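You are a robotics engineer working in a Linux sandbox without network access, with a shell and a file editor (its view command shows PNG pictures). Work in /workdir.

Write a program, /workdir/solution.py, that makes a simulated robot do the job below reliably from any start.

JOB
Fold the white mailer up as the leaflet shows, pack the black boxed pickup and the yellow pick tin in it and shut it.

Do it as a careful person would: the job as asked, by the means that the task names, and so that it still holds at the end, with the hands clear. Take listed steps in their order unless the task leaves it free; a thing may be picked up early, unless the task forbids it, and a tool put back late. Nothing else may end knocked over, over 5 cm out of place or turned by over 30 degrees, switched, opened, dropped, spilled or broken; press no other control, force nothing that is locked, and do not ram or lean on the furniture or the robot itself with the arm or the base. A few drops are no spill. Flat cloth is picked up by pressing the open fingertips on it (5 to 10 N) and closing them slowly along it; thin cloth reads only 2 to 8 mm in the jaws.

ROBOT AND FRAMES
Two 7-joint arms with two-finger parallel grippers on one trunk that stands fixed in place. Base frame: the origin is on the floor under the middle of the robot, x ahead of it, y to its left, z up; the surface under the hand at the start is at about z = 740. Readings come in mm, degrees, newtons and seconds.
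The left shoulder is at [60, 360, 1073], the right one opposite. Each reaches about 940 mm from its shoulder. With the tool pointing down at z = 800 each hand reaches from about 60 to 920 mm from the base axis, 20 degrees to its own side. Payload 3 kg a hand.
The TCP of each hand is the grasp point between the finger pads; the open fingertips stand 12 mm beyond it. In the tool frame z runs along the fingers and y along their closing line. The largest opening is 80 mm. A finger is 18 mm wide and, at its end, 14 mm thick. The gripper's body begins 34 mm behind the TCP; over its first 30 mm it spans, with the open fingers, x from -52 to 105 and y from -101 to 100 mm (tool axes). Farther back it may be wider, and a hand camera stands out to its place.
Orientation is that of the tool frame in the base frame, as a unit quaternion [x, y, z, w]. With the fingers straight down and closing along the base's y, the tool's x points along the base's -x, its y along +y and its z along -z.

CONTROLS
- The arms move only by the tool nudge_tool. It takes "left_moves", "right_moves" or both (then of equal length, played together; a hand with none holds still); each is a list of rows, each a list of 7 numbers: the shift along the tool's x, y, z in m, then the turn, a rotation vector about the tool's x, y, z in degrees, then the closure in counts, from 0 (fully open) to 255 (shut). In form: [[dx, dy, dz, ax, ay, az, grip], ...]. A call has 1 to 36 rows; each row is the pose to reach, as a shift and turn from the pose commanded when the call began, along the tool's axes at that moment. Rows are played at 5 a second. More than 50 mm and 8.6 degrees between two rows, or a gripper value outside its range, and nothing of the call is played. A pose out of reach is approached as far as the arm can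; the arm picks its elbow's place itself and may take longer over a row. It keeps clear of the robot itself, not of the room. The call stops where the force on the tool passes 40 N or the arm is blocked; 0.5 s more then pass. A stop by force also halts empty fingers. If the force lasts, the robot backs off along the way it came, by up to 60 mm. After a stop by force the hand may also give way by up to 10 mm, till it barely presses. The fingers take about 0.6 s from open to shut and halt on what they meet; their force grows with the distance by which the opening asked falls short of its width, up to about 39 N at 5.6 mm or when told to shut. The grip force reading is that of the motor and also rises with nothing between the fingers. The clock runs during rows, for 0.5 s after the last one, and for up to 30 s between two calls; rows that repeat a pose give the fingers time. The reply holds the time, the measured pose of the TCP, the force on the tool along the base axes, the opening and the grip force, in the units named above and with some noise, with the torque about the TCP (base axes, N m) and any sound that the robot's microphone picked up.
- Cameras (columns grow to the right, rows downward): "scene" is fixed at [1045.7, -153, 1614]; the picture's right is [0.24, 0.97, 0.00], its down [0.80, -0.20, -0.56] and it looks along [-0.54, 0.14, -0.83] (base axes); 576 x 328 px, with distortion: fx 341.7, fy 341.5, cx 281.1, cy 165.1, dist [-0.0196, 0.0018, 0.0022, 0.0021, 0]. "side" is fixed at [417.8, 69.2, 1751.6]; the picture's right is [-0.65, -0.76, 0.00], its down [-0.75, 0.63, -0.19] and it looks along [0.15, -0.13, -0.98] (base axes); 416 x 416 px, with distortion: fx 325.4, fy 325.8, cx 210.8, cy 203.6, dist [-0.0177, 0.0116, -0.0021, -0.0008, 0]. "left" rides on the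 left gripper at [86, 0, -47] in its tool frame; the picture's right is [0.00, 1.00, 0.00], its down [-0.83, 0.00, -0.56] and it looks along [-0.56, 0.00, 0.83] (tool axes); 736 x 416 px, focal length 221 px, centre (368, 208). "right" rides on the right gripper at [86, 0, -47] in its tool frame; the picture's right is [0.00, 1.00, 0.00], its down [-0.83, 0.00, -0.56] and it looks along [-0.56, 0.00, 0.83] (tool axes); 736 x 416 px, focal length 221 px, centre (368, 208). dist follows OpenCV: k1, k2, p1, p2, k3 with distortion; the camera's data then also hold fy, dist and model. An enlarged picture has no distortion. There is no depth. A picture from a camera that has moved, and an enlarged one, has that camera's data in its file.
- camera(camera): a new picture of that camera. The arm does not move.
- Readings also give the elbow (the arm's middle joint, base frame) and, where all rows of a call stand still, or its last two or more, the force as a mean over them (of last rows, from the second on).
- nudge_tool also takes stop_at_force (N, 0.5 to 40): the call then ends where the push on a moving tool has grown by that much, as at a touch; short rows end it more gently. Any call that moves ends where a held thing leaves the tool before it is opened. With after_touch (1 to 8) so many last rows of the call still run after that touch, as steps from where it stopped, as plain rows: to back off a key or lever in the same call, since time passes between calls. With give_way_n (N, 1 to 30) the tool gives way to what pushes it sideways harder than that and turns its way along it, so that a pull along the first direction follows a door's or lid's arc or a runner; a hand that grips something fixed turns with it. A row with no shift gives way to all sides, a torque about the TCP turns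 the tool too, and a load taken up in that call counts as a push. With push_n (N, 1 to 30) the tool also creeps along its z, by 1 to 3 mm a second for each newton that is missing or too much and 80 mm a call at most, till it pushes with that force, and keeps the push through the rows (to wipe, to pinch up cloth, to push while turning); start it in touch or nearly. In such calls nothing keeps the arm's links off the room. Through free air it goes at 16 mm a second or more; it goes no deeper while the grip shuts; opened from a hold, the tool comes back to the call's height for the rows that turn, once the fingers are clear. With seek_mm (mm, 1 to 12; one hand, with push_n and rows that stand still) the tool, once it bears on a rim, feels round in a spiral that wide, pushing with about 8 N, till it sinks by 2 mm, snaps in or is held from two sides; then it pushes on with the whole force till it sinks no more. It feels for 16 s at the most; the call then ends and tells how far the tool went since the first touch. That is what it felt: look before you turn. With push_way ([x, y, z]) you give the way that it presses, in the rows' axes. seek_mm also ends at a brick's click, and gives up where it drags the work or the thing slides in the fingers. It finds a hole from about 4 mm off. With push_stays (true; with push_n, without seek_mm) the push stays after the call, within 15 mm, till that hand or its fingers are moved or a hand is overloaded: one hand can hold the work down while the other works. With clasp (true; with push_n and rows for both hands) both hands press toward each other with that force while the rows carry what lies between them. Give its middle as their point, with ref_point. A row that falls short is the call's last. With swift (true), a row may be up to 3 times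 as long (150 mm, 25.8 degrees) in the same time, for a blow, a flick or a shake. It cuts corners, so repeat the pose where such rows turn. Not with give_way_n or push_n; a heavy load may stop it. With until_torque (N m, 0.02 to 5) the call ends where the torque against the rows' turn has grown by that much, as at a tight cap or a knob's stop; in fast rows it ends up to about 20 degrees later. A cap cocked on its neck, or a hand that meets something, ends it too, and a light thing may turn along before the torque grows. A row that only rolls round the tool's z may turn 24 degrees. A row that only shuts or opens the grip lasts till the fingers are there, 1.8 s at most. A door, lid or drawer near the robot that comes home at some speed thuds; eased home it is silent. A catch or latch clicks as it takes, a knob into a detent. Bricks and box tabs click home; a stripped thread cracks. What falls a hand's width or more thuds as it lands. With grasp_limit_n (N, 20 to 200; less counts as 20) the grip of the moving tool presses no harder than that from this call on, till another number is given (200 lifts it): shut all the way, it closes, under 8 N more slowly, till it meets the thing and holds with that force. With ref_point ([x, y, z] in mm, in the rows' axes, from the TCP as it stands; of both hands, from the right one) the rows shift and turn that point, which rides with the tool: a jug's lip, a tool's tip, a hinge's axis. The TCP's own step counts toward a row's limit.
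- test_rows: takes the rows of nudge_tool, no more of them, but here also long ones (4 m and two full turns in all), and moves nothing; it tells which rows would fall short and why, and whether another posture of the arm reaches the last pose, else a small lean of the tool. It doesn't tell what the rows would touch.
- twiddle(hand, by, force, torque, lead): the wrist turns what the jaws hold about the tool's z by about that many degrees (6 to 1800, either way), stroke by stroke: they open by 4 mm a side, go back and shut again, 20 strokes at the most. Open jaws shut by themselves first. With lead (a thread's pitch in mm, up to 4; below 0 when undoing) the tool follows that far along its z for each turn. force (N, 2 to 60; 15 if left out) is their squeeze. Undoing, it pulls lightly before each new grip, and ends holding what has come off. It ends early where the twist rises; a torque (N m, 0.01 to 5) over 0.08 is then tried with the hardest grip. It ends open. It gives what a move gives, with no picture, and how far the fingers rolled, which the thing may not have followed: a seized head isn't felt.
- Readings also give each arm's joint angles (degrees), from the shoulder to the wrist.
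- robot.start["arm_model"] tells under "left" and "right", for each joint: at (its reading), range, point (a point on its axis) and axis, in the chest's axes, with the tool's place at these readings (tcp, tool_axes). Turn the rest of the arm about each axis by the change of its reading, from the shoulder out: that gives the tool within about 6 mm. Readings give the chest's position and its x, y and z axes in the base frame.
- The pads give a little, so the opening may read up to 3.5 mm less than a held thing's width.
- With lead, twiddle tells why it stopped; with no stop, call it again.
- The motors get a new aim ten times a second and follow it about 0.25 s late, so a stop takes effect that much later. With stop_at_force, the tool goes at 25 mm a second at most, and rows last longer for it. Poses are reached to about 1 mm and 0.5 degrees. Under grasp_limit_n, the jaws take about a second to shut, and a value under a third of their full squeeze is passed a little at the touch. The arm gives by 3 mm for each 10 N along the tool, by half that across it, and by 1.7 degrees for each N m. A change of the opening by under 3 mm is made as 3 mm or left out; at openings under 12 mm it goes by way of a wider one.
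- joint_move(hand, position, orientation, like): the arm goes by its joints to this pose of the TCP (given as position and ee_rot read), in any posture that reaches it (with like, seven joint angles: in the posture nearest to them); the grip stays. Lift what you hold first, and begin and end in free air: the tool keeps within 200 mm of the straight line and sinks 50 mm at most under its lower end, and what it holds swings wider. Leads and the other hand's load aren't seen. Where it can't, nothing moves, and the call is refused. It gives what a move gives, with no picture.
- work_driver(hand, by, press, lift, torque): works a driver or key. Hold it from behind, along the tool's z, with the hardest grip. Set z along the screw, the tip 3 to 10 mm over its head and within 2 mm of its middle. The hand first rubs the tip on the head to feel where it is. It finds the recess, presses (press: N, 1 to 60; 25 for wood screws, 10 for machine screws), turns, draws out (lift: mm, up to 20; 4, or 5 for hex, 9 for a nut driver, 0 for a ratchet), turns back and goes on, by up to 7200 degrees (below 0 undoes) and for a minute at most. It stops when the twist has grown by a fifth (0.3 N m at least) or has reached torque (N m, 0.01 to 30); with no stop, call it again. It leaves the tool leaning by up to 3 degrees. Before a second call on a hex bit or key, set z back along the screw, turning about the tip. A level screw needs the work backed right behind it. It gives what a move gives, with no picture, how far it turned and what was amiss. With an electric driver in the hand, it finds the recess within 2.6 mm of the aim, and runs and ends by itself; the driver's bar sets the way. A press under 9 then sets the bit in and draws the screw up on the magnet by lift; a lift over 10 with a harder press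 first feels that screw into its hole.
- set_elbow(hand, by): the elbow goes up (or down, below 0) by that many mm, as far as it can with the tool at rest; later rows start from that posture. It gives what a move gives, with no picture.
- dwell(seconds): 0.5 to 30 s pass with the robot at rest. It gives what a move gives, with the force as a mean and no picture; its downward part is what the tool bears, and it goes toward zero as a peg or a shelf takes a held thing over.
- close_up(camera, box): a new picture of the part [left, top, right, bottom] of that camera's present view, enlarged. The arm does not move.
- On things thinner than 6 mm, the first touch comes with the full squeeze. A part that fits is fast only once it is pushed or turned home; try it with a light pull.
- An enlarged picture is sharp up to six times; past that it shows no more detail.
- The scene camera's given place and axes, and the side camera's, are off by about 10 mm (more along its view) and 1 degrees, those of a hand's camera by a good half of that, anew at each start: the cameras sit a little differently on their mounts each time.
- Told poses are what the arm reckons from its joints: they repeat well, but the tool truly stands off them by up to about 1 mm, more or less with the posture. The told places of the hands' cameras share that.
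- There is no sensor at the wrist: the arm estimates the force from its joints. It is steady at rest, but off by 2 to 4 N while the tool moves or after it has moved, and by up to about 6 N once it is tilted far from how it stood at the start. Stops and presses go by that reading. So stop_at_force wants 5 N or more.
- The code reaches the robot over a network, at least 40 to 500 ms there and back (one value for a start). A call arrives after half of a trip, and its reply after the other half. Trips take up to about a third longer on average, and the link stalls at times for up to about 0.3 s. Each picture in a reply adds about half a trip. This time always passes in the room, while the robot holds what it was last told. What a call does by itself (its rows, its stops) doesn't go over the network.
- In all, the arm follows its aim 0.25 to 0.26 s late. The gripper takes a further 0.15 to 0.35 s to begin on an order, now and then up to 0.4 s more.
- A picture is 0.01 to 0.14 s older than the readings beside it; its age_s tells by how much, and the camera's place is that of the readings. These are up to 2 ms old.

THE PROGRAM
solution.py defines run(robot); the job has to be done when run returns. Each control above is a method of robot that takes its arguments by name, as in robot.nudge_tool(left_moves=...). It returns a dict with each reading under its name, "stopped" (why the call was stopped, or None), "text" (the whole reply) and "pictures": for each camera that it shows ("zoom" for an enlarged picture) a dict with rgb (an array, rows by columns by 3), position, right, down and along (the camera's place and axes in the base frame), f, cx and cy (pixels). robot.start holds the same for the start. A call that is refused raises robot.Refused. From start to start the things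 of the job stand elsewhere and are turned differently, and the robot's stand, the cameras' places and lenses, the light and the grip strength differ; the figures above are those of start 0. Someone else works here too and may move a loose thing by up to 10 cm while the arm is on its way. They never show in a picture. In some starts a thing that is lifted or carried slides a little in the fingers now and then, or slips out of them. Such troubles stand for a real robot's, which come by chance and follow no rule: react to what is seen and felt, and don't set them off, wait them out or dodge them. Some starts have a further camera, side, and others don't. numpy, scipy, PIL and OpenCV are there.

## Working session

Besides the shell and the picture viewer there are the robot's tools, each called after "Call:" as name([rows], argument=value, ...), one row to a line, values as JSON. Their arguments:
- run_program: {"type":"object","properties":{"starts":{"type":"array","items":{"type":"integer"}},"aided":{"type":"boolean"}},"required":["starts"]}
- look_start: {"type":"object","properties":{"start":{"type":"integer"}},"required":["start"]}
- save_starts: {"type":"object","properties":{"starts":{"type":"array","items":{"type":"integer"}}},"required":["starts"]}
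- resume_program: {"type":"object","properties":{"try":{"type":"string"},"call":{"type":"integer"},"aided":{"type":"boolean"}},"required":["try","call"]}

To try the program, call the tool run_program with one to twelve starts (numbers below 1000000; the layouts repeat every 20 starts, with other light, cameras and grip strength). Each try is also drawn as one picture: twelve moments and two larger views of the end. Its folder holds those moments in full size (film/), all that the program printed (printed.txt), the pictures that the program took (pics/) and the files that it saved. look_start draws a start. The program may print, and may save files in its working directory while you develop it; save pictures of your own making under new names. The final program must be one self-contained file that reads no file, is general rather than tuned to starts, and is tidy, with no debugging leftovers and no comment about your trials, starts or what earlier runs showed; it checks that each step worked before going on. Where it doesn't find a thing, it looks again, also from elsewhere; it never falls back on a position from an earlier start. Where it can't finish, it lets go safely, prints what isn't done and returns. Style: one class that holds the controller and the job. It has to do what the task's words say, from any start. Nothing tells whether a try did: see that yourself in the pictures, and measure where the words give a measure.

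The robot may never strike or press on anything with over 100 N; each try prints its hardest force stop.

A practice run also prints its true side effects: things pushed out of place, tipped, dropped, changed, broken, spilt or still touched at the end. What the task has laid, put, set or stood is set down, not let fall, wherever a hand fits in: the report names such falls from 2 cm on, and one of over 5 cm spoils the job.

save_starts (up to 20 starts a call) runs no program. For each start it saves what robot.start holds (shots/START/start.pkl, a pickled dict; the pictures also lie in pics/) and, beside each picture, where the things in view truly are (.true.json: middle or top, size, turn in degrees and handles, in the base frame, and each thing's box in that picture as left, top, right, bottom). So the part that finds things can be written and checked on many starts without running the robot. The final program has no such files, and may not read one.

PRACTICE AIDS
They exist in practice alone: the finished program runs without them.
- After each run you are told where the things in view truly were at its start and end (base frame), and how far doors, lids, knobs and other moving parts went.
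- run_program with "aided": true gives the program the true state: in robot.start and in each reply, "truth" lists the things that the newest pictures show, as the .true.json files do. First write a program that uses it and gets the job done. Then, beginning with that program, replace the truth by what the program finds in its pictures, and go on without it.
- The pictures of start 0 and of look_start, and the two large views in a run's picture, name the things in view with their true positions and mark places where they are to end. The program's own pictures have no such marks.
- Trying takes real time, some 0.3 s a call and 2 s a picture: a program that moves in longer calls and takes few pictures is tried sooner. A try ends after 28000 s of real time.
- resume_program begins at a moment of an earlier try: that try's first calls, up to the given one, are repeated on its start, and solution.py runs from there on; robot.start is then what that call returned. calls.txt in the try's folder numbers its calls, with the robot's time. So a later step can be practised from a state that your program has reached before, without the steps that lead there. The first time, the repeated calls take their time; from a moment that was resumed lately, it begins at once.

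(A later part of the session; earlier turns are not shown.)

Call:
run_program(starts=[41,42,43,45,46,47,48,51,55,56,57,59], aided=true)

```text
start 41: the program ran to its end; ended at 1516 s after 587 calls; force stops 1, the hardest at 40 N; side effects: none; picture: runs/105_start41/film.png
truly, at the start (base frame, mm): white mailer middle [405.0, 93.0, 741.0], turned -86.0 degrees; black boxed pickup middle [484.0, 348.0, 749.0], turned -71.0 degrees; white mailer inside top [409.0, 94.0, 743.0], turned -86.0 degrees; yellow pick tin middle [458.0, -303.0, 748.0], turned -120.0 degrees; white mailer left inner wall middle [393.0, 276.0, 741.0], turned to 0.0 degrees (shut 90.0, open 0.0); white mailer left wall top middle [395.0, 244.0, 741.0], turned to 0.0 degrees (shut 90.0, open 0.0); white mailer left back ear middle [480.0, 207.0, 741.0], turned to 0.0 degrees (shut 90.0, open 0.0); white mailer left outer wall middle [397.0, 211.0, 741.0], turned to -0.0 degrees (shut 90.0, open 0.0); white mailer left lid wing middle [564.0, 203.0, 741.0], turned to 0.0 degrees (shut 90.0, open 0.0); white mailer left front ear middle [316.0, 196.0, 741.0], turned to -0.0 degrees (shut 90.0, open 0.0); mailer leaflet middle [843.0, 5.0, 873.0], turned -92.0 degrees; white mailer back wall middle [488.0, 99.0, 741.0], turned to -0.0 degrees (shut 90.0, open 0.0); white mailer right lid wing middle [577.0, 6.0, 741.0], turned to 0.0 degrees (shut 90.0, open 0.0); white mailer lid middle [570.0, 104.0, 741.0], turned to -0.0 degrees (shut 90.0, open 0.0); white mailer right back ear middle [494.0, -9.0, 741.0], turned to 0.0 degrees (shut 90.0, open 0.0); white mailer right inner wall middle [417.0, -89.0, 741.0], turned to 0.0 degrees (shut 90.0, open 0.0)
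truly, at the end (base frame, mm): white mailer middle [449.0, 4.0, 741.0], turned -90.0 degrees; black boxed pickup middle [451.0, 35.0, 752.0], turned -1.0 degrees; white mailer inside top [453.0, 4.0, 743.0], turned -90.0 degrees; yellow pick tin middle [441.0, -21.0, 751.0], turned -120.0 degrees; white mailer right wall top middle [449.0, -81.0, 801.0], turned to 87.6 degrees (shut 90.0, open 0.0); white mailer left wall top middle [449.0, 89.0, 801.0], turned to 87.7 degrees (shut 90.0, open 0.0); white mailer right lid wing middle [449.0, -73.0, 777.0], turned to 89.0 degrees (shut 90.0, open 0.0); white mailer right outer wall middle [449.0, -85.0, 771.0], turned to 89.5 degrees (shut 90.0, open 0.0); white mailer left lid wing middle [450.0, 81.0, 777.0], turned to 89.0 degrees (shut 90.0, open 0.0); white mailer left outer wall middle [449.0, 93.0, 771.0], turned to 89.5 degrees (shut 90.0, open 0.0); white mailer right back ear middle [478.0, -81.0, 769.0], turned to 89.5 degrees (shut 90.0, open 0.0); white mailer left front ear middle [418.0, 89.0, 770.0], turned to 89.5 degrees (shut 90.0, open 0.0); white mailer right inner wall middle [449.0, -77.0, 772.0], turned to 91.7 degrees (shut 90.0, open 0.0); white mailer left inner wall middle [449.0, 85.0, 772.0], turned to 91.6 degrees (shut 90.0, open 0.0); white mailer right front ear middle [418.0, -81.0, 770.0], turned to 89.5 degrees (shut 90.0, open 0.0); white mailer left back ear middle [478.0, 89.0, 769.0], turned to 89.5 degrees (shut 90.0, open 0.0)
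truly, parts that move: white mailer left inner wall turns from 90 (shut) to 0 (open) degrees: 0 at the start, 0 to 135.8 on the way, 91.6 at the end; white mailer left wall top turns from 90 (shut) to 0 (open) degrees: 0 at the start, -5.6 to 89.1 on the way, 87.7 at the end; white mailer left back ear turns from 90 (shut) to 0 (open) degrees: 0 at the start, -20.3 to 141.4 on the way, 89.5 at the end; white mailer left outer wall turns from 90 (shut) to 0 (open) degrees: -0 at the start, -2.2 to 90.6 on the way, 89.5 at the end; white mailer left lid wing turns from 90 (shut) to 0 (open) degrees: 0 at the start, 0 to 150.3 on the way, 89 at the end; white mailer left front ear turns from 90 (shut) to 0 (open) degrees: -0 at the start, -25.6 to 147.4 on the way, 89.5 at the end; white mailer back wall turns from 90 (shut) to 0 (open) degrees: -0 at the start, -0 to 145 on the way, 91.3 at the end; white mailer right lid wing turns from 90 (shut) to 0 (open) degrees: 0 at the start, 0 to 145.7 on the way, 89 at the end

start 42: the program ran to its end; ended at 1466 s after 564 calls; force stops 0; side effects: none; picture: runs/105_start42/film.png
truly, at the start (base frame, mm): white mailer middle [485.0, -51.0, 741.0], turned -118.0 degrees; black boxed pickup middle [504.0, 280.0, 749.0], turned 91.0 degrees; white mailer inside top [488.0, -53.0, 743.0], turned -118.0 degrees; yellow pick tin middle [509.0, -360.0, 748.0], turned -89.0 degrees; white mailer right lid wing middle [584.0, -217.0, 741.0], turned to 0.0 degrees (shut 90.0, open 0.0); white mailer left inner wall middle [571.0, 110.0, 741.0], turned to 0.0 degrees (shut 90.0, open 0.0); white mailer left wall top middle [556.0, 82.0, 741.0], turned to 0.0 degrees (shut 90.0, open 0.0); white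 mailer left outer wall middle [540.0, 53.0, 741.0], turned to -0.0 degrees (shut 90.0, open 0.0); white mailer left front ear middle [463.0, 83.0, 741.0], turned to -0.0 degrees (shut 90.0, open 0.0); white mailer right back ear middle [506.0, -186.0, 741.0], turned to 0.0 degrees (shut 90.0, open 0.0); white mailer tuck flap middle [699.0, -166.0, 741.0], turned to -0.0 degrees (shut 90.0, open 0.0); white mailer lid middle [630.0, -130.0, 741.0], turned to -0.0 degrees (shut 90.0, open 0.0); white mailer left back ear middle [608.0, 6.0, 741.0], turned to 0.0 degrees (shut 90.0, open 0.0); white mailer back wall middle [558.0, -91.0, 741.0], turned to -0.0 degrees (shut 90.0, open 0.0); white mailer right wall top middle [413.0, -185.0, 741.0], turned to 0.0 degrees (shut 90.0, open 0.0); white mailer right inner wall middle [398.0, -213.0, 741.0], turned to 0.0 degrees (shut 90.0, open 0.0)
truly, at the end (base frame, mm): white mailer middle [459.0, -34.0, 741.0], turned -86.0 degrees; black boxed pickup middle [463.0, -5.0, 752.0], turned -176.0 degrees; white mailer inside top [463.0, -34.0, 743.0], turned -86.0 degrees; yellow pick tin middle [457.0, -59.0, 751.0], turned -85.0 degrees; white mailer left wall top middle [453.0, 51.0, 801.0], turned to 87.7 degrees (shut 90.0, open 0.0); white mailer right wall top middle [465.0, -119.0, 801.0], turned to 87.9 degrees (shut 90.0, open 0.0); white mailer left lid wing middle [454.0, 43.0, 777.0], turned to 89.0 degrees (shut 90.0, open 0.0); white mailer left outer wall middle [453.0, 54.0, 771.0], turned to 89.5 degrees (shut 90.0, open 0.0); white mailer right lid wing middle [465.0, -112.0, 777.0], turned to 89.0 degrees (shut 90.0, open 0.0); white mailer right outer wall middle [465.0, -123.0, 771.0], turned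 to 89.5 degrees (shut 90.0, open 0.0); white mailer left inner wall middle [453.0, 47.0, 772.0], turned to 91.5 degrees (shut 90.0, open 0.0); white mailer right back ear middle [494.0, -117.0, 769.0], turned to 89.5 degrees (shut 90.0, open 0.0); white mailer left front ear middle [422.0, 48.0, 770.0], turned to 89.5 degrees (shut 90.0, open 0.0); white mailer right inner wall middle [464.0, -116.0, 772.0], turned to 91.4 degrees (shut 90.0, open 0.0); white mailer left back ear middle [483.0, 53.0, 769.0], turned to 89.5 degrees (shut 90.0, open 0.0); white mailer right front ear middle [434.0, -121.0, 770.0], turned to 89.5 degrees (shut 90.0, open 0.0)
truly, parts that move: white mailer right lid wing turns from 90 (shut) to 0 (open) degrees: 0 at the start, 0 to 147.2 on the way, 89 at the end; white mailer left inner wall turns from 90 (shut) to 0 (open) degrees: 0 at the start, 0 to 135.8 on the way, 91.5 at the end; white mailer left wall top turns from 90 (shut) to 0 (open) degrees: 0 at the start, -5.5 to 89.1 on the way, 87.7 at the end; white mailer left outer wall turns from 90 (shut) to 0 (open) degrees: -0 at the start, -2 to 90.6 on the way, 89.5 at the end; white mailer left front ear turns from 90 (shut) to 0 (open) degrees: -0 at the start, -27.8 to 148.1 on the way, 89.5 at the end; white mailer right back ear turns from 90 (shut) to 0 (open) degrees: 0 at the start, -20.5 to 144.6 on the way, 89.5 at the end; white mailer tuck flap turns from 90 (shut) to 0 (open) degrees: -0 at the start, -0 to 144.8 on the way, 88.3 at the end; white mailer lid turns from 90 (shut) to 0 (open) degrees: -0 at the start, -0.3 to 91.2 on the way, 91.2 at the end

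start 43: the program ran to its end; ended at 1437 s after 581 calls; force stops 0; side effects: none; picture: runs/105_start43/film.png
truly, at the start (base frame, mm): white mailer middle [376.0, -20.0, 741.0], turned -103.0 degrees; black boxed pickup middle [437.0, 246.0, 749.0], turned -49.0 degrees; white mailer inside top [380.0, -21.0, 743.0], turned -103.0 degrees; yellow pick tin middle [441.0, -388.0, 748.0], turned -87.0 degrees; white mailer right lid wing middle [515.0, -154.0, 741.0], turned to 0.0 degrees (shut 90.0, open 0.0); white mailer right back ear middle [431.0, -145.0, 741.0], turned to 0.0 degrees (shut 90.0, open 0.0); white mailer right inner wall middle [334.0, -199.0, 741.0], turned to 0.0 degrees (shut 90.0, open 0.0); white mailer right wall top middle [341.0, -167.0, 741.0], turned to 0.0 degrees (shut 90.0, open 0.0); white mailer left lid wing middle [560.0, 37.0, 741.0], turned to 0.0 degrees (shut 90.0, open 0.0); mailer leaflet middle [770.0, -69.0, 873.0], turned -79.0 degrees; white mailer right outer wall middle [349.0, -135.0, 741.0], turned to -0.0 degrees (shut 90.0, open 0.0); white mailer left back ear middle [481.0, 67.0, 741.0], turned to 0.0 degrees (shut 90.0, open 0.0); white mailer lid middle [537.0, -58.0, 741.0], turned to -0.0 degrees (shut 90.0, open 0.0); white mailer tuck flap middle [613.0, -76.0, 741.0], turned to -0.0 degrees (shut 90.0, open 0.0); white mailer left inner wall middle [418.0, 158.0, 741.0], turned to 0.0 degrees (shut 90.0, open 0.0); white mailer back wall middle [457.0, -40.0, 741.0], turned to -0.0 degrees (shut 90.0, open 0.0)
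truly, at the end (base frame, mm): white mailer middle [451.0, -82.0, 741.0], turned -90.0 degrees; black boxed pickup middle [456.0, -53.0, 752.0], turned 3.0 degrees; white mailer inside top [455.0, -82.0, 743.0], turned -90.0 degrees; yellow pick tin middle [447.0, -109.0, 751.0], turned -86.0 degrees; white mailer left wall top middle [451.0, 3.0, 801.0], turned to 87.6 degrees (shut 90.0, open 0.0); white mailer right wall top middle [451.0, -167.0, 801.0], turned to 87.9 degrees (shut 90.0, open 0.0); white mailer left lid wing middle [452.0, -5.0, 777.0], turned to 89.0 degrees (shut 90.0, open 0.0); white mailer left outer wall middle [451.0, 6.0, 771.0], turned to 89.5 degrees (shut 90.0, open 0.0); white mailer left front ear middle [421.0, 3.0, 770.0], turned to 89.5 degrees (shut 90.0, open 0.0); white mailer left inner wall middle [451.0, -1.0, 772.0], turned to 91.7 degrees (shut 90.0, open 0.0); white mailer right lid wing middle [452.0, -160.0, 777.0], turned to 89.0 degrees (shut 90.0, open 0.0); white mailer right outer wall middle [451.0, -171.0, 771.0], turned to 89.5 degrees (shut 90.0, open 0.0); white mailer right back ear middle [481.0, -167.0, 769.0], turned to 89.5 degrees (shut 90.0, open 0.0); white mailer right inner wall middle [451.0, -164.0, 772.0], turned to 91.4 degrees (shut 90.0, open 0.0); white mailer left back ear middle [481.0, 3.0, 769.0], turned to 89.5 degrees (shut 90.0, open 0.0); white mailer right front ear middle [421.0, -167.0, 770.0], turned to 89.5 degrees (shut 90.0, open 0.0)
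truly, parts that move: white mailer right lid wing turns from 90 (shut) to 0 (open) degrees: 0 at the start, 0 to 146.1 on the way, 89 at the end; white mailer right back ear turns from 90 (shut) to 0 (open) degrees: 0 at the start, -21.2 to 142.2 on the way, 89.5 at the end; white mailer right inner wall turns from 90 (shut) to 0 (open) degrees: 0 at the start, 0 to 136.7 on the way, 91.4 at the end; white mailer right wall top turns from 90 (shut) to 0 (open) degrees: 0 at the start, -5.7 to 89.3 on the way, 87.9 at the end; white mailer left lid wing turns from 90 (shut) to 0 (open) degrees: 0 at the start, 0 to 149.7 on the way, 89 at the end; white mailer right outer wall turns from 90 (shut) to 0 (open) degrees: -0 at the start, -2.2 to 90.6 on the way, 89.5 at the end; white mailer left back ear turns from 90 (shut) to 0 (open) degrees: 0 at the start, -21.2 to 142.8 on the way, 89.5 at the end; white mailer lid turns from 90 (shut) to 0 (open) degrees: -0 at the start, -0.2 to 91.2 on the way, 91.2 at the end

start 45: the program ran to its end; ended at 1642 s after 625 calls; force stops 0; side effects: none; picture: runs/105_start45/film.png
truly, at the start (base frame, mm): white mailer middle [566.0, 23.0, 741.0], turned -38.0 degrees; black boxed pickup middle [580.0, 334.0, 749.0], turned 82.0 degrees; white mailer inside top [568.0, 26.0, 743.0], turned -38.0 degrees; yellow pick tin middle [566.0, -330.0, 748.0], turned -74.0 degrees; white mailer left back ear middle [530.0, 155.0, 741.0], turned to 0.0 degrees (shut 90.0, open 0.0); white mailer left inner wall middle [421.0, 136.0, 741.0], turned to 0.0 degrees (shut 90.0, open 0.0); white mailer left lid wing middle [590.0, 214.0, 741.0], turned to 0.0 degrees (shut 90.0, open 0.0); white mailer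 left wall top middle [447.0, 116.0, 741.0], turned to 0.0 degrees (shut 90.0, open 0.0); white mailer left outer wall middle [472.0, 96.0, 741.0], turned to -0.0 degrees (shut 90.0, open 0.0); white mailer right front ear middle [601.0, -109.0, 741.0], turned to -0.0 degrees (shut 90.0, open 0.0); white mailer front wall middle [514.0, -43.0, 741.0], turned to 0.0 degrees (shut 90.0, open 0.0); white mailer back wall middle [617.0, 89.0, 741.0], turned to -0.0 degrees (shut 90.0, open 0.0); white mailer lid middle [667.0, 154.0, 741.0], turned to -0.0 degrees (shut 90.0, open 0.0); white mailer left front ear middle [429.0, 25.0, 741.0], turned to -0.0 degrees (shut 90.0, open 0.0); white mailer tuck flap middle [715.0, 215.0, 741.0], turned to -0.0 degrees (shut 90.0, open 0.0); white mailer right outer wall middle [659.0, -50.0, 741.0], turned to -0.0 degrees (shut 90.0, open 0.0)
truly, at the end (base frame, mm): white mailer middle [456.0, -16.0, 741.0], turned -87.0 degrees; black boxed pickup middle [458.0, 15.0, 752.0], turned -177.0 degrees; white mailer inside top [460.0, -16.0, 743.0], turned -87.0 degrees; yellow pick tin middle [450.0, -40.0, 751.0], turned -71.0 degrees; white mailer left wall top middle [451.0, 69.0, 801.0], turned to 87.5 degrees (shut 90.0, open 0.0); white mailer right wall top middle [461.0, -101.0, 801.0], turned to 87.5 degrees (shut 90.0, open 0.0); white mailer left lid wing middle [452.0, 62.0, 777.0], turned to 89.0 degrees (shut 90.0, open 0.0); white mailer left outer wall middle [451.0, 73.0, 771.0], turned to 89.5 degrees (shut 90.0, open 0.0); white mailer right lid wing middle [461.0, -93.0, 777.0], turned to 89.0 degrees (shut 90.0, open 0.0); white mailer right outer wall middle [461.0, -104.0, 771.0], turned to 89.5 degrees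 (shut 90.0, open 0.0); white mailer left front ear middle [420.0, 67.0, 770.0], turned to 89.5 degrees (shut 90.0, open 0.0); white mailer left inner wall middle [451.0, 65.0, 772.0], turned to 91.8 degrees (shut 90.0, open 0.0); white mailer right back ear middle [490.0, -99.0, 769.0], turned to 89.5 degrees (shut 90.0, open 0.0); white mailer right inner wall middle [461.0, -97.0, 772.0], turned to 91.8 degrees (shut 90.0, open 0.0); white mailer left back ear middle [480.0, 71.0, 769.0], turned to 89.5 degrees (shut 90.0, open 0.0); white mailer right front ear middle [430.0, -103.0, 770.0], turned to 89.5 degrees (shut 90.0, open 0.0)
truly, parts that move: white mailer left back ear turns from 90 (shut) to 0 (open) degrees: 0 at the start, -23.5 to 141.8 on the way, 89.5 at the end; white mailer left inner wall turns from 90 (shut) to 0 (open) degrees: 0 at the start, 0 to 137.1 on the way, 91.8 at the end; white mailer left lid wing turns from 90 (shut) to 0 (open) degrees: 0 at the start, 0 to 148.1 on the way, 89 at the end; white mailer left wall top turns from 90 (shut) to 0 (open) degrees: 0 at the start, -5.4 to 88.9 on the way, 87.5 at the end; white mailer left outer wall turns from 90 (shut) to 0 (open) degrees: -0 at the start, -2 to 90.6 on the way, 89.5 at the end; white mailer right front ear turns from 90 (shut) to 0 (open) degrees: -0 at the start, -25.3 to 149.7 on the way, 89.5 at the end; white mailer front wall turns from 90 (shut) to 0 (open) degrees: 0 at the start, 0 to 147.2 on the way, 89.2 at the end; white mailer back wall turns from 90 (shut) to 0 (open) degrees: -0 at the start, -0.1 to 146.2 on the way, 91.3 at the end

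start 46: the program ran to its end; ended at 1422 s after 539 calls; force stops 0; side effects: none; picture: runs/105_start46/film.png
truly, at the start (base frame, mm): white mailer middle [446.0, -60.0, 741.0], turned -70.0 degrees; black boxed pickup middle [505.0, 352.0, 749.0], turned -18.0 degrees; white mailer inside top [450.0, -59.0, 743.0], turned -70.0 degrees; yellow pick tin middle [467.0, -352.0, 748.0], turned -100.0 degrees; white mailer left lid wing middle [568.0, 89.0, 741.0], turned to 0.0 degrees (shut 90.0, open 0.0); white mailer left back ear middle [486.0, 70.0, 741.0], turned to 0.0 degrees (shut 90.0, open 0.0); white mailer left inner wall middle [383.0, 112.0, 741.0], turned to 0.0 degrees (shut 90.0, open 0.0); white mailer left wall top middle [394.0, 81.0, 741.0], turned to 0.0 degrees (shut 90.0, open 0.0); white mailer lid middle [602.0, -3.0, 741.0], turned to -0.0 degrees (shut 90.0, open 0.0); white mailer left outer wall middle [406.0, 50.0, 741.0], turned to -0.0 degrees (shut 90.0, open 0.0); white mailer tuck flap middle [675.0, 24.0, 741.0], turned to -0.0 degrees (shut 90.0, open 0.0); white mailer back wall middle [525.0, -31.0, 741.0], turned to -0.0 degrees (shut 90.0, open 0.0); white mailer right inner wall middle [510.0, -232.0, 741.0], turned to 0.0 degrees (shut 90.0, open 0.0); white mailer left front ear middle [332.0, 13.0, 741.0], turned to -0.0 degrees (shut 90.0, open 0.0); white mailer right wall top middle [498.0, -202.0, 741.0], turned to 0.0 degrees (shut 90.0, open 0.0); white mailer right lid wing middle [636.0, -96.0, 741.0], turned to 0.0 degrees (shut 90.0, open 0.0)
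truly, at the end (base frame, mm): white mailer middle [449.0, -24.0, 741.0], turned -93.0 degrees; black boxed pickup middle [456.0, 3.0, 752.0], turned -2.0 degrees; white mailer inside top [453.0, -24.0, 743.0], turned -93.0 degrees; yellow pick tin middle [446.0, -53.0, 751.0], turned -103.0 degrees; white mailer left wall top middle [454.0, 61.0, 801.0], turned to 87.6 degrees (shut 90.0, open 0.0); white mailer right wall top middle [445.0, -109.0, 801.0], turned to 88.0 degrees (shut 90.0, open 0.0); white mailer left lid wing middle [454.0, 53.0, 777.0], turned to 89.0 degrees (shut 90.0, open 0.0); white mailer left outer wall middle [454.0, 65.0, 771.0], turned to 89.5 degrees (shut 90.0, open 0.0); white mailer left front ear middle [423.0, 63.0, 770.0], turned to 89.5 degrees (shut 90.0, open 0.0); white mailer left inner wall middle [453.0, 57.0, 772.0], turned to 91.7 degrees (shut 90.0, open 0.0); white mailer right lid wing middle [446.0, -101.0, 777.0], turned to 89.0 degrees (shut 90.0, open 0.0); white mailer right back ear middle [475.0, -110.0, 769.0], turned to 89.5 degrees (shut 90.0, open 0.0); white mailer right outer wall middle [445.0, -112.0, 771.0], turned to 89.5 degrees (shut 90.0, open 0.0); white mailer right inner wall middle [445.0, -105.0, 772.0], turned to 91.3 degrees (shut 90.0, open 0.0); white mailer left back ear middle [483.0, 60.0, 769.0], turned to 89.5 degrees (shut 90.0, open 0.0); white mailer right front ear middle [415.0, -107.0, 770.0], turned to 89.5 degrees (shut 90.0, open 0.0)
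truly, parts that move: white mailer left lid wing turns from 90 (shut) to 0 (open) degrees: 0 at the start, 0 to 148.1 on the way, 89 at the end; white mailer left back ear turns from 90 (shut) to 0 (open) degrees: 0 at the start, -25.3 to 144.3 on the way, 89.5 at the end; white mailer left inner wall turns from 90 (shut) to 0 (open) degrees: 0 at the start, 0 to 137.5 on the way, 91.7 at the end; white mailer left wall top turns from 90 (shut) to 0 (open) degrees: 0 at the start, -5.3 to 89 on the way, 87.6 at the end; white mailer lid turns from 90 (shut) to 0 (open) degrees: -0 at the start, -1.6 to 91.3 on the way, 91.3 at the end; white mailer left outer wall turns from 90 (shut) to 0 (open) degrees: -0 at the start, -1.9 to 90.6 on the way, 89.5 at the end; white mailer tuck flap turns from 90 (shut) to 0 (open) degrees: -0 at the start, -0 to 136.3 on the way, 88.3 at the end; white mailer back wall turns from 90 (shut) to 0 (open) degrees: -0 at the start, -0.2 to 146.8 on the way, 91.3 at the end

start 47: the program ran to its end; ended at 1420 s after 540 calls; force stops 0; side effects: none; picture: runs/105_start47/film.png
truly, at the start (base frame, mm): white mailer middle [429.0, -197.0, 741.0], turned -81.0 degrees; black boxed pickup middle [462.0, 218.0, 749.0], turned 147.0 degrees; white mailer inside top [432.0, -197.0, 743.0], turned -81.0 degrees; yellow pick tin middle [499.0, -472.0, 748.0], turned -105.0 degrees; white mailer right inner wall middle [458.0, -378.0, 741.0], turned to 0.0 degrees (shut 90.0, open 0.0); white mailer right wall top middle [453.0, -346.0, 741.0], turned to 0.0 degrees (shut 90.0, open 0.0); white mailer right outer wall middle [448.0, -314.0, 741.0], turned to -0.0 degrees (shut 90.0, open 0.0); white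 mailer right front ear middle [365.0, -318.0, 741.0], turned to -0.0 degrees (shut 90.0, open 0.0); white mailer left lid wing middle [576.0, -73.0, 741.0], turned to 0.0 degrees (shut 90.0, open 0.0); mailer leaflet middle [853.0, -126.0, 873.0], turned -76.0 degrees; white mailer right back ear middle [527.0, -291.0, 741.0], turned to 0.0 degrees (shut 90.0, open 0.0); white mailer tuck flap middle [669.0, -158.0, 741.0], turned to -0.0 degrees (shut 90.0, open 0.0); white mailer left back ear middle [492.0, -77.0, 741.0], turned to 0.0 degrees (shut 90.0, open 0.0); white mailer front wall middle [346.0, -211.0, 741.0], turned to 0.0 degrees (shut 90.0, open 0.0); white mailer lid middle [592.0, -170.0, 741.0], turned to -0.0 degrees (shut 90.0, open 0.0); white mailer right lid wing middle [608.0, -268.0, 741.0], turned to 0.0 degrees (shut 90.0, open 0.0)
truly, at the end (base frame, mm): white mailer middle [452.0, -94.0, 741.0], turned -92.0 degrees; black boxed pickup middle [460.0, -65.0, 752.0], turned -178.0 degrees; white mailer inside top [456.0, -94.0, 743.0], turned -92.0 degrees; yellow pick tin middle [450.0, -118.0, 751.0], turned -63.0 degrees; white mailer left wall top middle [455.0, -9.0, 801.0], turned to 87.5 degrees (shut 90.0, open 0.0); white mailer right wall top middle [449.0, -179.0, 801.0], turned to 88.1 degrees (shut 90.0, open 0.0); white mailer left lid wing middle [455.0, -17.0, 777.0], turned to 89.0 degrees (shut 90.0, open 0.0); white mailer left outer wall middle [455.0, -6.0, 771.0], turned to 89.5 degrees (shut 90.0, open 0.0); white mailer left front ear middle [424.0, -8.0, 770.0], turned to 89.5 degrees (shut 90.0, open 0.0); white mailer left inner wall middle [455.0, -13.0, 772.0], turned to 91.8 degrees (shut 90.0, open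 0.0); white mailer right lid wing middle [450.0, -171.0, 777.0], turned to 89.0 degrees (shut 90.0, open 0.0); white mailer right back ear middle [479.0, -180.0, 769.0], turned to 89.5 degrees (shut 90.0, open 0.0); white mailer right outer wall middle [449.0, -183.0, 771.0], turned to 89.5 degrees (shut 90.0, open 0.0); white mailer right inner wall middle [449.0, -175.0, 772.0], turned to 91.2 degrees (shut 90.0, open 0.0); white mailer left back ear middle [484.0, -10.0, 769.0], turned to 89.5 degrees (shut 90.0, open 0.0); white mailer right front ear middle [419.0, -178.0, 770.0], turned to 89.5 degrees (shut 90.0, open 0.0)
truly, parts that move: white mailer right inner wall turns from 90 (shut) to 0 (open) degrees: 0 at the start, 0 to 137.9 on the way, 91.2 at the end; white mailer right wall top turns from 90 (shut) to 0 (open) degrees: 0 at the start, -5.6 to 89.4 on the way, 88.1 at the end; white mailer right outer wall turns from 90 (shut) to 0 (open) degrees: -0 at the start, -2.1 to 90.6 on the way, 89.5 at the end; white mailer right front ear turns from 90 (shut) to 0 (open) degrees: -0 at the start, -27.8 to 151.8 on the way, 89.5 at the end; white mailer left lid wing turns from 90 (shut) to 0 (open) degrees: 0 at the start, 0 to 148.7 on the way, 89 at the end; white mailer right back ear turns from 90 (shut) to 0 (open) degrees: 0 at the start, -23.2 to 143.5 on the way, 89.5 at the end; white mailer tuck flap turns from 90 (shut) to 0 (open) degrees: -0 at the start, -0 to 142.1 on the way, 88.3 at the end; white mailer left back ear turns from 90 (shut) to 0 (open) degrees: 0 at the start, -23.2 to 140 on the way, 89.5 at the end

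start 48: the program ran to its end; ended at 1331 s after 537 calls; force stops 0; side effects: none; picture: runs/105_start48/film.png
truly, at the start (base frame, mm): white mailer middle [393.0, -78.0, 741.0], turned -94.0 degrees; black boxed pickup middle [467.0, 215.0, 749.0], turned 5.0 degrees; white mailer inside top [397.0, -78.0, 743.0], turned -94.0 degrees; yellow pick tin middle [498.0, -447.0, 748.0], turned -68.0 degrees; white mailer right lid wing middle [552.0, -188.0, 741.0], turned to 0.0 degrees (shut 90.0, open 0.0); white mailer left back ear middle [482.0, 25.0, 741.0], turned to 0.0 degrees (shut 90.0, open 0.0); white mailer right back ear middle [467.0, -192.0, 741.0], turned to 0.0 degrees (shut 90.0, open 0.0); white mailer left wall top middle [403.0, 73.0, 741.0], turned to 0.0 degrees (shut 90.0, open 0.0); white mailer left inner wall middle [405.0, 105.0, 741.0], turned to 0.0 degrees (shut 90.0, open 0.0); white mailer left outer wall middle [401.0, 40.0, 741.0], turned to -0.0 degrees (shut 90.0, open 0.0); white mailer right inner wall middle [380.0, -261.0, 741.0], turned to 0.0 degrees (shut 90.0, open 0.0); white mailer left lid wing middle [565.0, 9.0, 741.0], turned to 0.0 degrees (shut 90.0, open 0.0); white mailer right wall top middle [382.0, -229.0, 741.0], turned to 0.0 degrees (shut 90.0, open 0.0); white mailer right outer wall middle [385.0, -196.0, 741.0], turned to -0.0 degrees (shut 90.0, open 0.0); white mailer back wall middle [476.0, -84.0, 741.0], turned to -0.0 degrees (shut 90.0, open 0.0); white mailer left front ear middle [318.0, 36.0, 741.0], turned to -0.0 degrees (shut 90.0, open 0.0)
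truly, at the end (base frame, mm): white mailer middle [450.0, -90.0, 741.0], turned -92.0 degrees; black boxed pickup middle [457.0, -60.0, 752.0], turned -1.0 degrees; white mailer inside top [454.0, -90.0, 743.0], turned -92.0 degrees; yellow pick tin middle [448.0, -116.0, 751.0], turned -26.0 degrees; white mailer left wall top middle [453.0, -4.0, 801.0], turned to 87.2 degrees (shut 90.0, open 0.0); white mailer right wall top middle [447.0, -175.0, 801.0], turned to 88.1 degrees (shut 90.0, open 0.0); white mailer left lid wing middle [454.0, -12.0, 777.0], turned to 89.0 degrees (shut 90.0, open 0.0); white mailer left outer wall middle [453.0, -1.0, 771.0], turned to 89.5 degrees (shut 90.0, open 0.0); white mailer left front ear middle [423.0, -3.0, 770.0], turned to 89.5 degrees (shut 90.0, open 0.0); white mailer left inner wall middle [453.0, -8.0, 772.0], turned to 92.1 degrees (shut 90.0, open 0.0); white mailer right lid wing middle [448.0, -167.0, 777.0], turned to 89.0 degrees (shut 90.0, open 0.0); white mailer right back ear middle [477.0, -176.0, 769.0], turned to 89.5 degrees (shut 90.0, open 0.0); white mailer right outer wall middle [447.0, -178.0, 771.0], turned to 89.5 degrees (shut 90.0, open 0.0); white mailer right inner wall middle [447.0, -171.0, 772.0], turned to 91.2 degrees (shut 90.0, open 0.0); white mailer left back ear middle [483.0, -6.0, 769.0], turned to 89.5 degrees (shut 90.0, open 0.0); white mailer right front ear middle [417.0, -173.0, 770.0], turned to 89.5 degrees (shut 90.0, open 0.0)
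truly, parts that move: white mailer right lid wing turns from 90 (shut) to 0 (open) degrees: 0 at the start, 0 to 145.9 on the way, 89 at the end; white mailer left back ear turns from 90 (shut) to 0 (open) degrees: 0 at the start, -21.5 to 143 on the way, 89.5 at the end; white mailer right back ear turns from 90 (shut) to 0 (open) degrees: 0 at the start, -21.5 to 143.8 on the way, 89.5 at the end; white mailer left wall top turns from 90 (shut) to 0 (open) degrees: 0 at the start, -5.7 to 88.6 on the way, 87.2 at the end; white mailer left inner wall turns from 90 (shut) to 0 (open) degrees: 0 at the start, 0 to 137.5 on the way, 92.1 at the end; white mailer left outer wall turns from 90 (shut) to 0 (open) degrees: -0 at the start, -2.1 to 90.6 on the way, 89.5 at the end; white mailer right inner wall turns from 90 (shut) to 0 (open) degrees: 0 at the start, 0 to 137 on the way, 91.2 at the end; white mailer left lid wing turns from 90 (shut) to 0 (open) degrees: 0 at the start, 0 to 147.9 on the way, 89 at the end

start 51: the program ran to its end; ended at 1366 s after 553 calls; force stops 0; side effects: none; picture: runs/105_start51/film.png
truly, at the start (base frame, mm): white mailer middle [396.0, -25.0, 741.0], turned -103.0 degrees; black boxed pickup middle [451.0, 261.0, 749.0], turned 96.0 degrees; white mailer inside top [400.0, -26.0, 743.0], turned -103.0 degrees; yellow pick tin middle [401.0, -395.0, 748.0], turned -78.0 degrees; white mailer right lid wing middle [535.0, -158.0, 741.0], turned to 0.0 degrees (shut 90.0, open 0.0); white mailer left lid wing middle [580.0, 34.0, 741.0], turned to 0.0 degrees (shut 90.0, open 0.0); white mailer right back ear middle [451.0, -149.0, 741.0], turned to 0.0 degrees (shut 90.0, open 0.0);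 white mailer right inner wall middle [354.0, -203.0, 741.0], turned to 0.0 degrees (shut 90.0, open 0.0); white mailer left back ear middle [500.0, 63.0, 741.0], turned to 0.0 degrees (shut 90.0, open 0.0); white mailer right wall top middle [362.0, -172.0, 741.0], turned to 0.0 degrees (shut 90.0, open 0.0); white mailer right outer wall middle [369.0, -140.0, 741.0], turned to -0.0 degrees (shut 90.0, open 0.0); mailer leaflet middle [802.0, -84.0, 873.0], turned -99.0 degrees; white mailer left inner wall middle [437.0, 154.0, 741.0], turned to 0.0 degrees (shut 90.0, open 0.0); white mailer lid middle [557.0, -62.0, 741.0], turned to -0.0 degrees (shut 90.0, open 0.0); white mailer left wall top middle [430.0, 122.0, 741.0], turned to 0.0 degrees (shut 90.0, open 0.0); white mailer back wall middle [477.0, -44.0, 741.0], turned to -0.0 degrees (shut 90.0, open 0.0)
truly, at the end (base frame, mm): white mailer middle [447.0, -17.0, 741.0], turned -90.0 degrees; black boxed pickup middle [454.0, 14.0, 752.0], turned 179.0 degrees; white mailer inside top [451.0, -17.0, 743.0], turned -90.0 degrees; yellow pick tin middle [448.0, -42.0, 751.0], turned -167.0 degrees; white mailer left wall top middle [448.0, 68.0, 801.0], turned to 87.4 degrees (shut 90.0, open 0.0); white mailer right wall top middle [446.0, -102.0, 801.0], turned to 87.5 degrees (shut 90.0, open 0.0); white mailer left lid wing middle [448.0, 61.0, 777.0], turned to 89.0 degrees (shut 90.0, open 0.0); white mailer left outer wall middle [448.0, 72.0, 771.0], turned to 89.5 degrees (shut 90.0, open 0.0); white mailer left front ear middle [417.0, 69.0, 770.0], turned to 89.5 degrees (shut 90.0, open 0.0); white mailer left inner wall middle [448.0, 65.0, 772.0], turned to 91.9 degrees (shut 90.0,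 open 0.0); white mailer right lid wing middle [447.0, -94.0, 777.0], turned to 89.0 degrees (shut 90.0, open 0.0); white mailer right back ear middle [476.0, -102.0, 769.0], turned to 89.5 degrees (shut 90.0, open 0.0); white mailer right outer wall middle [446.0, -105.0, 771.0], turned to 89.5 degrees (shut 90.0, open 0.0); white mailer right inner wall middle [446.0, -98.0, 772.0], turned to 91.8 degrees (shut 90.0, open 0.0); white mailer left back ear middle [477.0, 68.0, 769.0], turned to 89.5 degrees (shut 90.0, open 0.0); white mailer right front ear middle [416.0, -102.0, 770.0], turned to 89.5 degrees (shut 90.0, open 0.0)
truly, parts that move: white mailer right lid wing turns from 90 (shut) to 0 (open) degrees: 0 at the start, 0 to 147.7 on the way, 89 at the end; white mailer left lid wing turns from 90 (shut) to 0 (open) degrees: 0 at the start, 0 to 146.6 on the way, 89 at the end; white mailer right back ear turns from 90 (shut) to 0 (open) degrees: 0 at the start, -24.9 to 143.4 on the way, 89.5 at the end; white mailer right inner wall turns from 90 (shut) to 0 (open) degrees: 0 at the start, 0 to 137.9 on the way, 91.8 at the end; white mailer left back ear turns from 90 (shut) to 0 (open) degrees: 0 at the start, -24.9 to 143.4 on the way, 89.5 at the end; white mailer right wall top turns from 90 (shut) to 0 (open) degrees: 0 at the start, -5.6 to 89 on the way, 87.5 at the end; white mailer right outer wall turns from 90 (shut) to 0 (open) degrees: -0 at the start, -2.2 to 90.6 on the way, 89.5 at the end; white mailer left inner wall turns from 90 (shut) to 0 (open) degrees: 0 at the start, 0 to 137 on the way, 91.9 at the end

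start 55: the program ran to its end; ended at 1500 s after 574 calls; force stops 0; side effects: none; picture: runs/105_start55/film.png
truly, at the start (base frame, mm): white mailer middle [457.0, 7.0, 741.0], turned -136.0 degrees; black boxed pickup middle [451.0, 298.0, 749.0], turned -88.0 degrees; white mailer inside top [460.0, 5.0, 743.0], turned -136.0 degrees; yellow pick tin middle [465.0, -324.0, 748.0], turned -96.0 degrees; white mailer right lid wing middle [501.0, -181.0, 741.0], turned to 0.0 degrees (shut 90.0, open 0.0); white mailer right back ear middle [435.0, -127.0, 741.0], turned to 0.0 degrees (shut 90.0, open 0.0); white mailer lid middle [571.0, -112.0, 741.0], turned to -0.0 degrees (shut 90.0, open 0.0); white mailer tuck flap middle [626.0, -168.0, 741.0], turned to -0.0 degrees (shut 90.0, open 0.0); white mailer back wall middle [515.0, -53.0, 741.0], turned to -0.0 degrees (shut 90.0, open 0.0); white mailer left front ear middle [478.0, 142.0, 741.0], turned to -0.0 degrees (shut 90.0, open 0.0); white mailer right outer wall middle [372.0, -74.0, 741.0], turned to -0.0 degrees (shut 90.0, open 0.0); white mailer right wall top middle [348.0, -97.0, 741.0], turned to 0.0 degrees (shut 90.0, open 0.0); white mailer right inner wall middle [325.0, -119.0, 741.0], turned to 0.0 degrees (shut 90.0, open 0.0); white mailer left lid wing middle [643.0, -44.0, 741.0], turned to 0.0 degrees (shut 90.0, open 0.0); white mailer left wall top middle [566.0, 112.0, 741.0], turned to 0.0 degrees (shut 90.0, open 0.0); white mailer left inner wall middle [589.0, 134.0, 741.0], turned to 0.0 degrees (shut 90.0, open 0.0)
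truly, at the end (base frame, mm): white mailer middle [449.0, -16.0, 741.0], turned -87.0 degrees; black boxed pickup middle [452.0, 14.0, 752.0], turned 3.0 degrees; white mailer inside top [453.0, -16.0, 743.0], turned -87.0 degrees; white mailer right wall top middle [454.0, -101.0, 801.0], turned to 87.7 degrees (shut 90.0, open 0.0); white mailer left wall top middle [445.0, 69.0, 801.0], turned to 87.4 degrees (shut 90.0, open 0.0); white mailer right lid wing middle [454.0, -93.0, 777.0], turned to 89.0 degrees (shut 90.0, open 0.0); white mailer right outer wall middle [454.0, -105.0, 771.0], turned to 89.5 degrees (shut 90.0, open 0.0); white mailer left lid wing middle [446.0, 61.0, 777.0], turned to 89.0 degrees (shut 90.0, open 0.0); white mailer left outer wall middle [445.0, 72.0, 771.0], turned to 89.5 degrees (shut 90.0, open 0.0); white mailer right back ear middle [483.0, -100.0, 769.0], turned to 89.5 degrees (shut 90.0, open 0.0); white mailer right inner wall middle [454.0, -97.0, 772.0], turned to 91.6 degrees (shut 90.0, open 0.0); white mailer left front ear middle [414.0, 67.0, 770.0], turned to 89.5 degrees (shut 90.0, open 0.0); white mailer left inner wall middle [445.0, 65.0, 772.0], turned to 91.9 degrees (shut 90.0, open 0.0); white mailer right front ear middle [423.0, -103.0, 770.0], turned to 89.5 degrees (shut 90.0, open 0.0); white mailer left back ear middle [475.0, 70.0, 769.0], turned to 89.5 degrees (shut 90.0, open 0.0); white mailer lid middle [450.0, -16.0, 798.0], turned to 91.3 degrees (shut 90.0, open 0.0)
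truly, parts that move: white mailer right lid wing turns from 90 (shut) to 0 (open) degrees: 0 at the start, 0 to 146.4 on the way, 89 at the end; white mailer right back ear turns from 90 (shut) to 0 (open) degrees: 0 at the start, -24.8 to 143.4 on the way, 89.5 at the end; white mailer lid turns from 90 (shut) to 0 (open) degrees: -0 at the start, -1.4 to 91.3 on the way, 91.3 at the end; white mailer tuck flap turns from 90 (shut) to 0 (open) degrees: -0 at the start, -0 to 133.8 on the way, 88.2 at the end; white mailer back wall turns from 90 (shut) to 0 (open) degrees: -0 at the start, -0.1 to 146.7 on the way, 91.3 at the end; white mailer left front ear turns from 90 (shut) to 0 (open) degrees: -0 at the start, -27.3 to 146.9 on the way, 89.5 at the end; white mailer right outer wall turns from 90 (shut) to 0 (open) degrees: -0 at the start, -1.9 to 90.6 on the way, 89.5 at the end; white mailer right wall top turns from 90 (shut) to 0 (open) degrees: 0 at the start, -5.3 to 88.9 on the way, 87.7 at the end

start 56: the program ran to its end; ended at 1442 s after 537 calls; force stops 0; side effects: none; picture: runs/105_start56/film.png
truly, at the start (base frame, mm): white mailer middle [385.0, -114.0, 741.0], turned -100.0 degrees; black boxed pickup middle [455.0, 169.0, 749.0], turned 96.0 degrees; white mailer inside top [389.0, -115.0, 743.0], turned -100.0 degrees; yellow pick tin middle [431.0, -429.0, 748.0], turned -98.0 degrees; white mailer right lid wing middle [532.0, -240.0, 741.0], turned to 0.0 degrees (shut 90.0, open 0.0); white mailer left inner wall middle [417.0, 66.0, 741.0], turned to 0.0 degrees (shut 90.0, open 0.0); white mailer left wall top middle [411.0, 34.0, 741.0], turned to 0.0 degrees (shut 90.0, open 0.0); white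 mailer left outer wall middle [406.0, 2.0, 741.0], turned to -0.0 degrees (shut 90.0, open 0.0); white mailer right back ear middle [448.0, -235.0, 741.0], turned to 0.0 degrees (shut 90.0, open 0.0); white mailer left front ear middle [323.0, 7.0, 741.0], turned to -0.0 degrees (shut 90.0, open 0.0); white mailer left back ear middle [485.0, -21.0, 741.0], turned to 0.0 degrees (shut 90.0, open 0.0); white mailer right inner wall middle [354.0, -295.0, 741.0], turned to 0.0 degrees (shut 90.0, open 0.0); white mailer right wall top middle [360.0, -263.0, 741.0], turned to 0.0 degrees (shut 90.0, open 0.0); white mailer right outer wall middle [365.0, -230.0, 741.0], turned to -0.0 degrees (shut 90.0, open 0.0); white mailer front wall middle [303.0, -100.0, 741.0], turned to 0.0 degrees (shut 90.0, open 0.0); white mailer left lid wing middle [566.0, -45.0, 741.0], turned to 0.0 degrees (shut 90.0, open 0.0)
truly, at the end (base frame, mm): white mailer middle [467.0, -147.0, 741.0], turned -84.0 degrees; black boxed pickup middle [465.0, -118.0, 752.0], turned -174.0 degrees; white mailer inside top [471.0, -146.0, 743.0], turned -84.0 degrees; yellow pick tin middle [464.0, -174.0, 751.0], turned -92.0 degrees; white mailer left wall top middle [458.0, -62.0, 801.0], turned to 81.4 degrees (shut 90.0, open 0.0); white mailer right wall top middle [477.0, -231.0, 801.0], turned to 88.0 degrees (shut 90.0, open 0.0); white mailer left lid wing middle [460.0, -70.0, 777.0], turned to 89.0 degrees (shut 90.0, open 0.0); white mailer left outer wall middle [458.0, -59.0, 771.0], turned to 89.6 degrees (shut 90.0, open 0.0); white mailer left inner wall middle [459.0, -66.0, 773.0], turned to 97.9 degrees (shut 90.0, open 0.0); white mailer right lid wing middle [477.0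, -223.0, 777.0], turned to 89.0 degrees (shut 90.0, open 0.0); white mailer right outer wall middle [477.0, -235.0, 771.0], turned to 89.5 degrees (shut 90.0, open 0.0); white mailer left front ear middle [428.0, -65.0, 770.0], turned to 89.5 degrees (shut 90.0, open 0.0); white mailer right inner wall middle [476.0, -227.0, 772.0], turned to 91.3 degrees (shut 90.0, open 0.0); white mailer right back ear middle [506.0, -228.0, 769.0], turned to 89.5 degrees (shut 90.0, open 0.0); white mailer left back ear middle [488.0, -59.0, 769.0], turned to 89.5 degrees (shut 90.0, open 0.0); white mailer right front ear middle [446.0, -235.0, 770.0], turned to 89.5 degrees (shut 90.0, open 0.0)
truly, parts that move: white mailer right lid wing turns from 90 (shut) to 0 (open) degrees: 0 at the start, -1.3 to 145.4 on the way, 89 at the end; white mailer left inner wall turns from 90 (shut) to 0 (open) degrees: 0 at the start, 0 to 138.3 on the way, 97.9 at the end; white mailer left wall top turns from 90 (shut) to 0 (open) degrees: 0 at the start, -5.6 to 82.6 on the way, 81.4 at the end; white mailer left outer wall turns from 90 (shut) to 0 (open) degrees: -0 at the start, -2.2 to 90.6 on the way, 89.6 at the end; white mailer right back ear turns from 90 (shut) to 0 (open) degrees: 0 at the start, -22.1 to 141.8 on the way, 89.5 at the end; white mailer left front ear turns from 90 (shut) to 0 (open) degrees: -0 at the start, -27.8 to 149.6 on the way, 89.5 at the end; white mailer left back ear turns from 90 (shut) to 0 (open) degrees: 0 at the start, -22.1 to 143.5 on the way, 89.5 at the end; white mailer right inner wall turns from 90 (shut) to 0 (open) degrees: 0 at the start, 0 to 135.9 on the way, 91.3 at the end

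start 57: the program ran to its end; ended at 1412 s after 568 calls; force stops 0; side effects: none; picture: runs/105_start57/film.png
truly, at the start (base frame, mm): white mailer middle [438.0, 10.0, 741.0], turned -70.0 degrees; black boxed pickup middle [510.0, 244.0, 749.0], turned 70.0 degrees; white mailer inside top [441.0, 11.0, 743.0], turned -70.0 degrees; yellow pick tin middle [519.0, -376.0, 748.0], turned -80.0 degrees; white mailer left lid wing middle [561.0, 158.0, 741.0], turned to 0.0 degrees (shut 90.0, open 0.0); white mailer tuck flap middle [667.0, 91.0, 741.0], turned to -0.0 degrees (shut 90.0, open 0.0); white mailer right inner wall middle [499.0, -163.0, 741.0], turned to 0.0 degrees (shut 90.0, open 0.0); white mailer right wall top middle [488.0, -132.0, 741.0], turned to 0.0 degrees (shut 90.0, open 0.0); white mailer lid middle [593.0, 65.0, 741.0], turned to -0.0 degrees (shut 90.0, open 0.0); white mailer right outer wall middle [477.0, -101.0, 741.0], turned to -0.0 degrees (shut 90.0, open 0.0); white mailer right front ear middle [396.0, -120.0, 741.0], turned to -0.0 degrees (shut 90.0, open 0.0); white mailer left back ear middle [479.0, 140.0, 741.0], turned to 0.0 degrees (shut 90.0, open 0.0); white mailer back wall middle [516.0, 38.0, 741.0], turned to -0.0 degrees (shut 90.0, open 0.0); white mailer right back ear middle [551.0, -65.0, 741.0], turned to 0.0 degrees (shut 90.0, open 0.0); white mailer right lid wing middle [627.0, -27.0, 741.0], turned to 0.0 degrees (shut 90.0, open 0.0); white mailer left outer wall middle [398.0, 121.0, 741.0], turned to -0.0 degrees (shut 90.0, open 0.0)
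truly, at the end (base frame, mm): white mailer middle [455.0, -79.0, 741.0], turned -86.0 degrees; black boxed pickup middle [456.0, -50.0, 752.0], turned -173.0 degrees; white mailer inside top [459.0, -78.0, 743.0], turned -86.0 degrees; yellow pick tin middle [451.0, -106.0, 751.0], turned -77.0 degrees; white mailer left wall top middle [448.0, 6.0, 801.0], turned to 87.4 degrees (shut 90.0, open 0.0); white mailer right wall top middle [461.0, -164.0, 801.0], turned to 88.2 degrees (shut 90.0, open 0.0); white mailer left lid wing middle [450.0, -1.0, 777.0], turned to 89.0 degrees (shut 90.0, open 0.0); white mailer left outer wall middle [448.0, 10.0, 771.0], turned to 89.5 degrees (shut 90.0, open 0.0); white mailer left inner wall middle [449.0, 2.0, 772.0], turned to 91.9 degrees (shut 90.0, open 0.0); white mailer right lid wing middle [461.0, -156.0, 777.0], turned to 89.0 degrees (shut 90.0, open 0.0); white mailer right outer wall middle [461.0, -167.0, 771.0], turned to 89.5 degrees (shut 90.0, open 0.0); white mailer left front ear middle [418.0, 4.0, 770.0], turned to 89.5 degrees (shut 90.0, open 0.0); white mailer right back ear middle [491.0, -161.0, 769.0], turned to 89.5 degrees (shut 90.0, open 0.0); white mailer left back ear middle [478.0, 8.0, 769.0], turned to 89.5 degrees (shut 90.0, open 0.0); white mailer right inner wall middle [461.0, -160.0, 772.0], turned to 91.1 degrees (shut 90.0, open 0.0); white mailer right front ear middle [430.0, -166.0, 770.0], turned to 89.5 degrees (shut 90.0, open 0.0)
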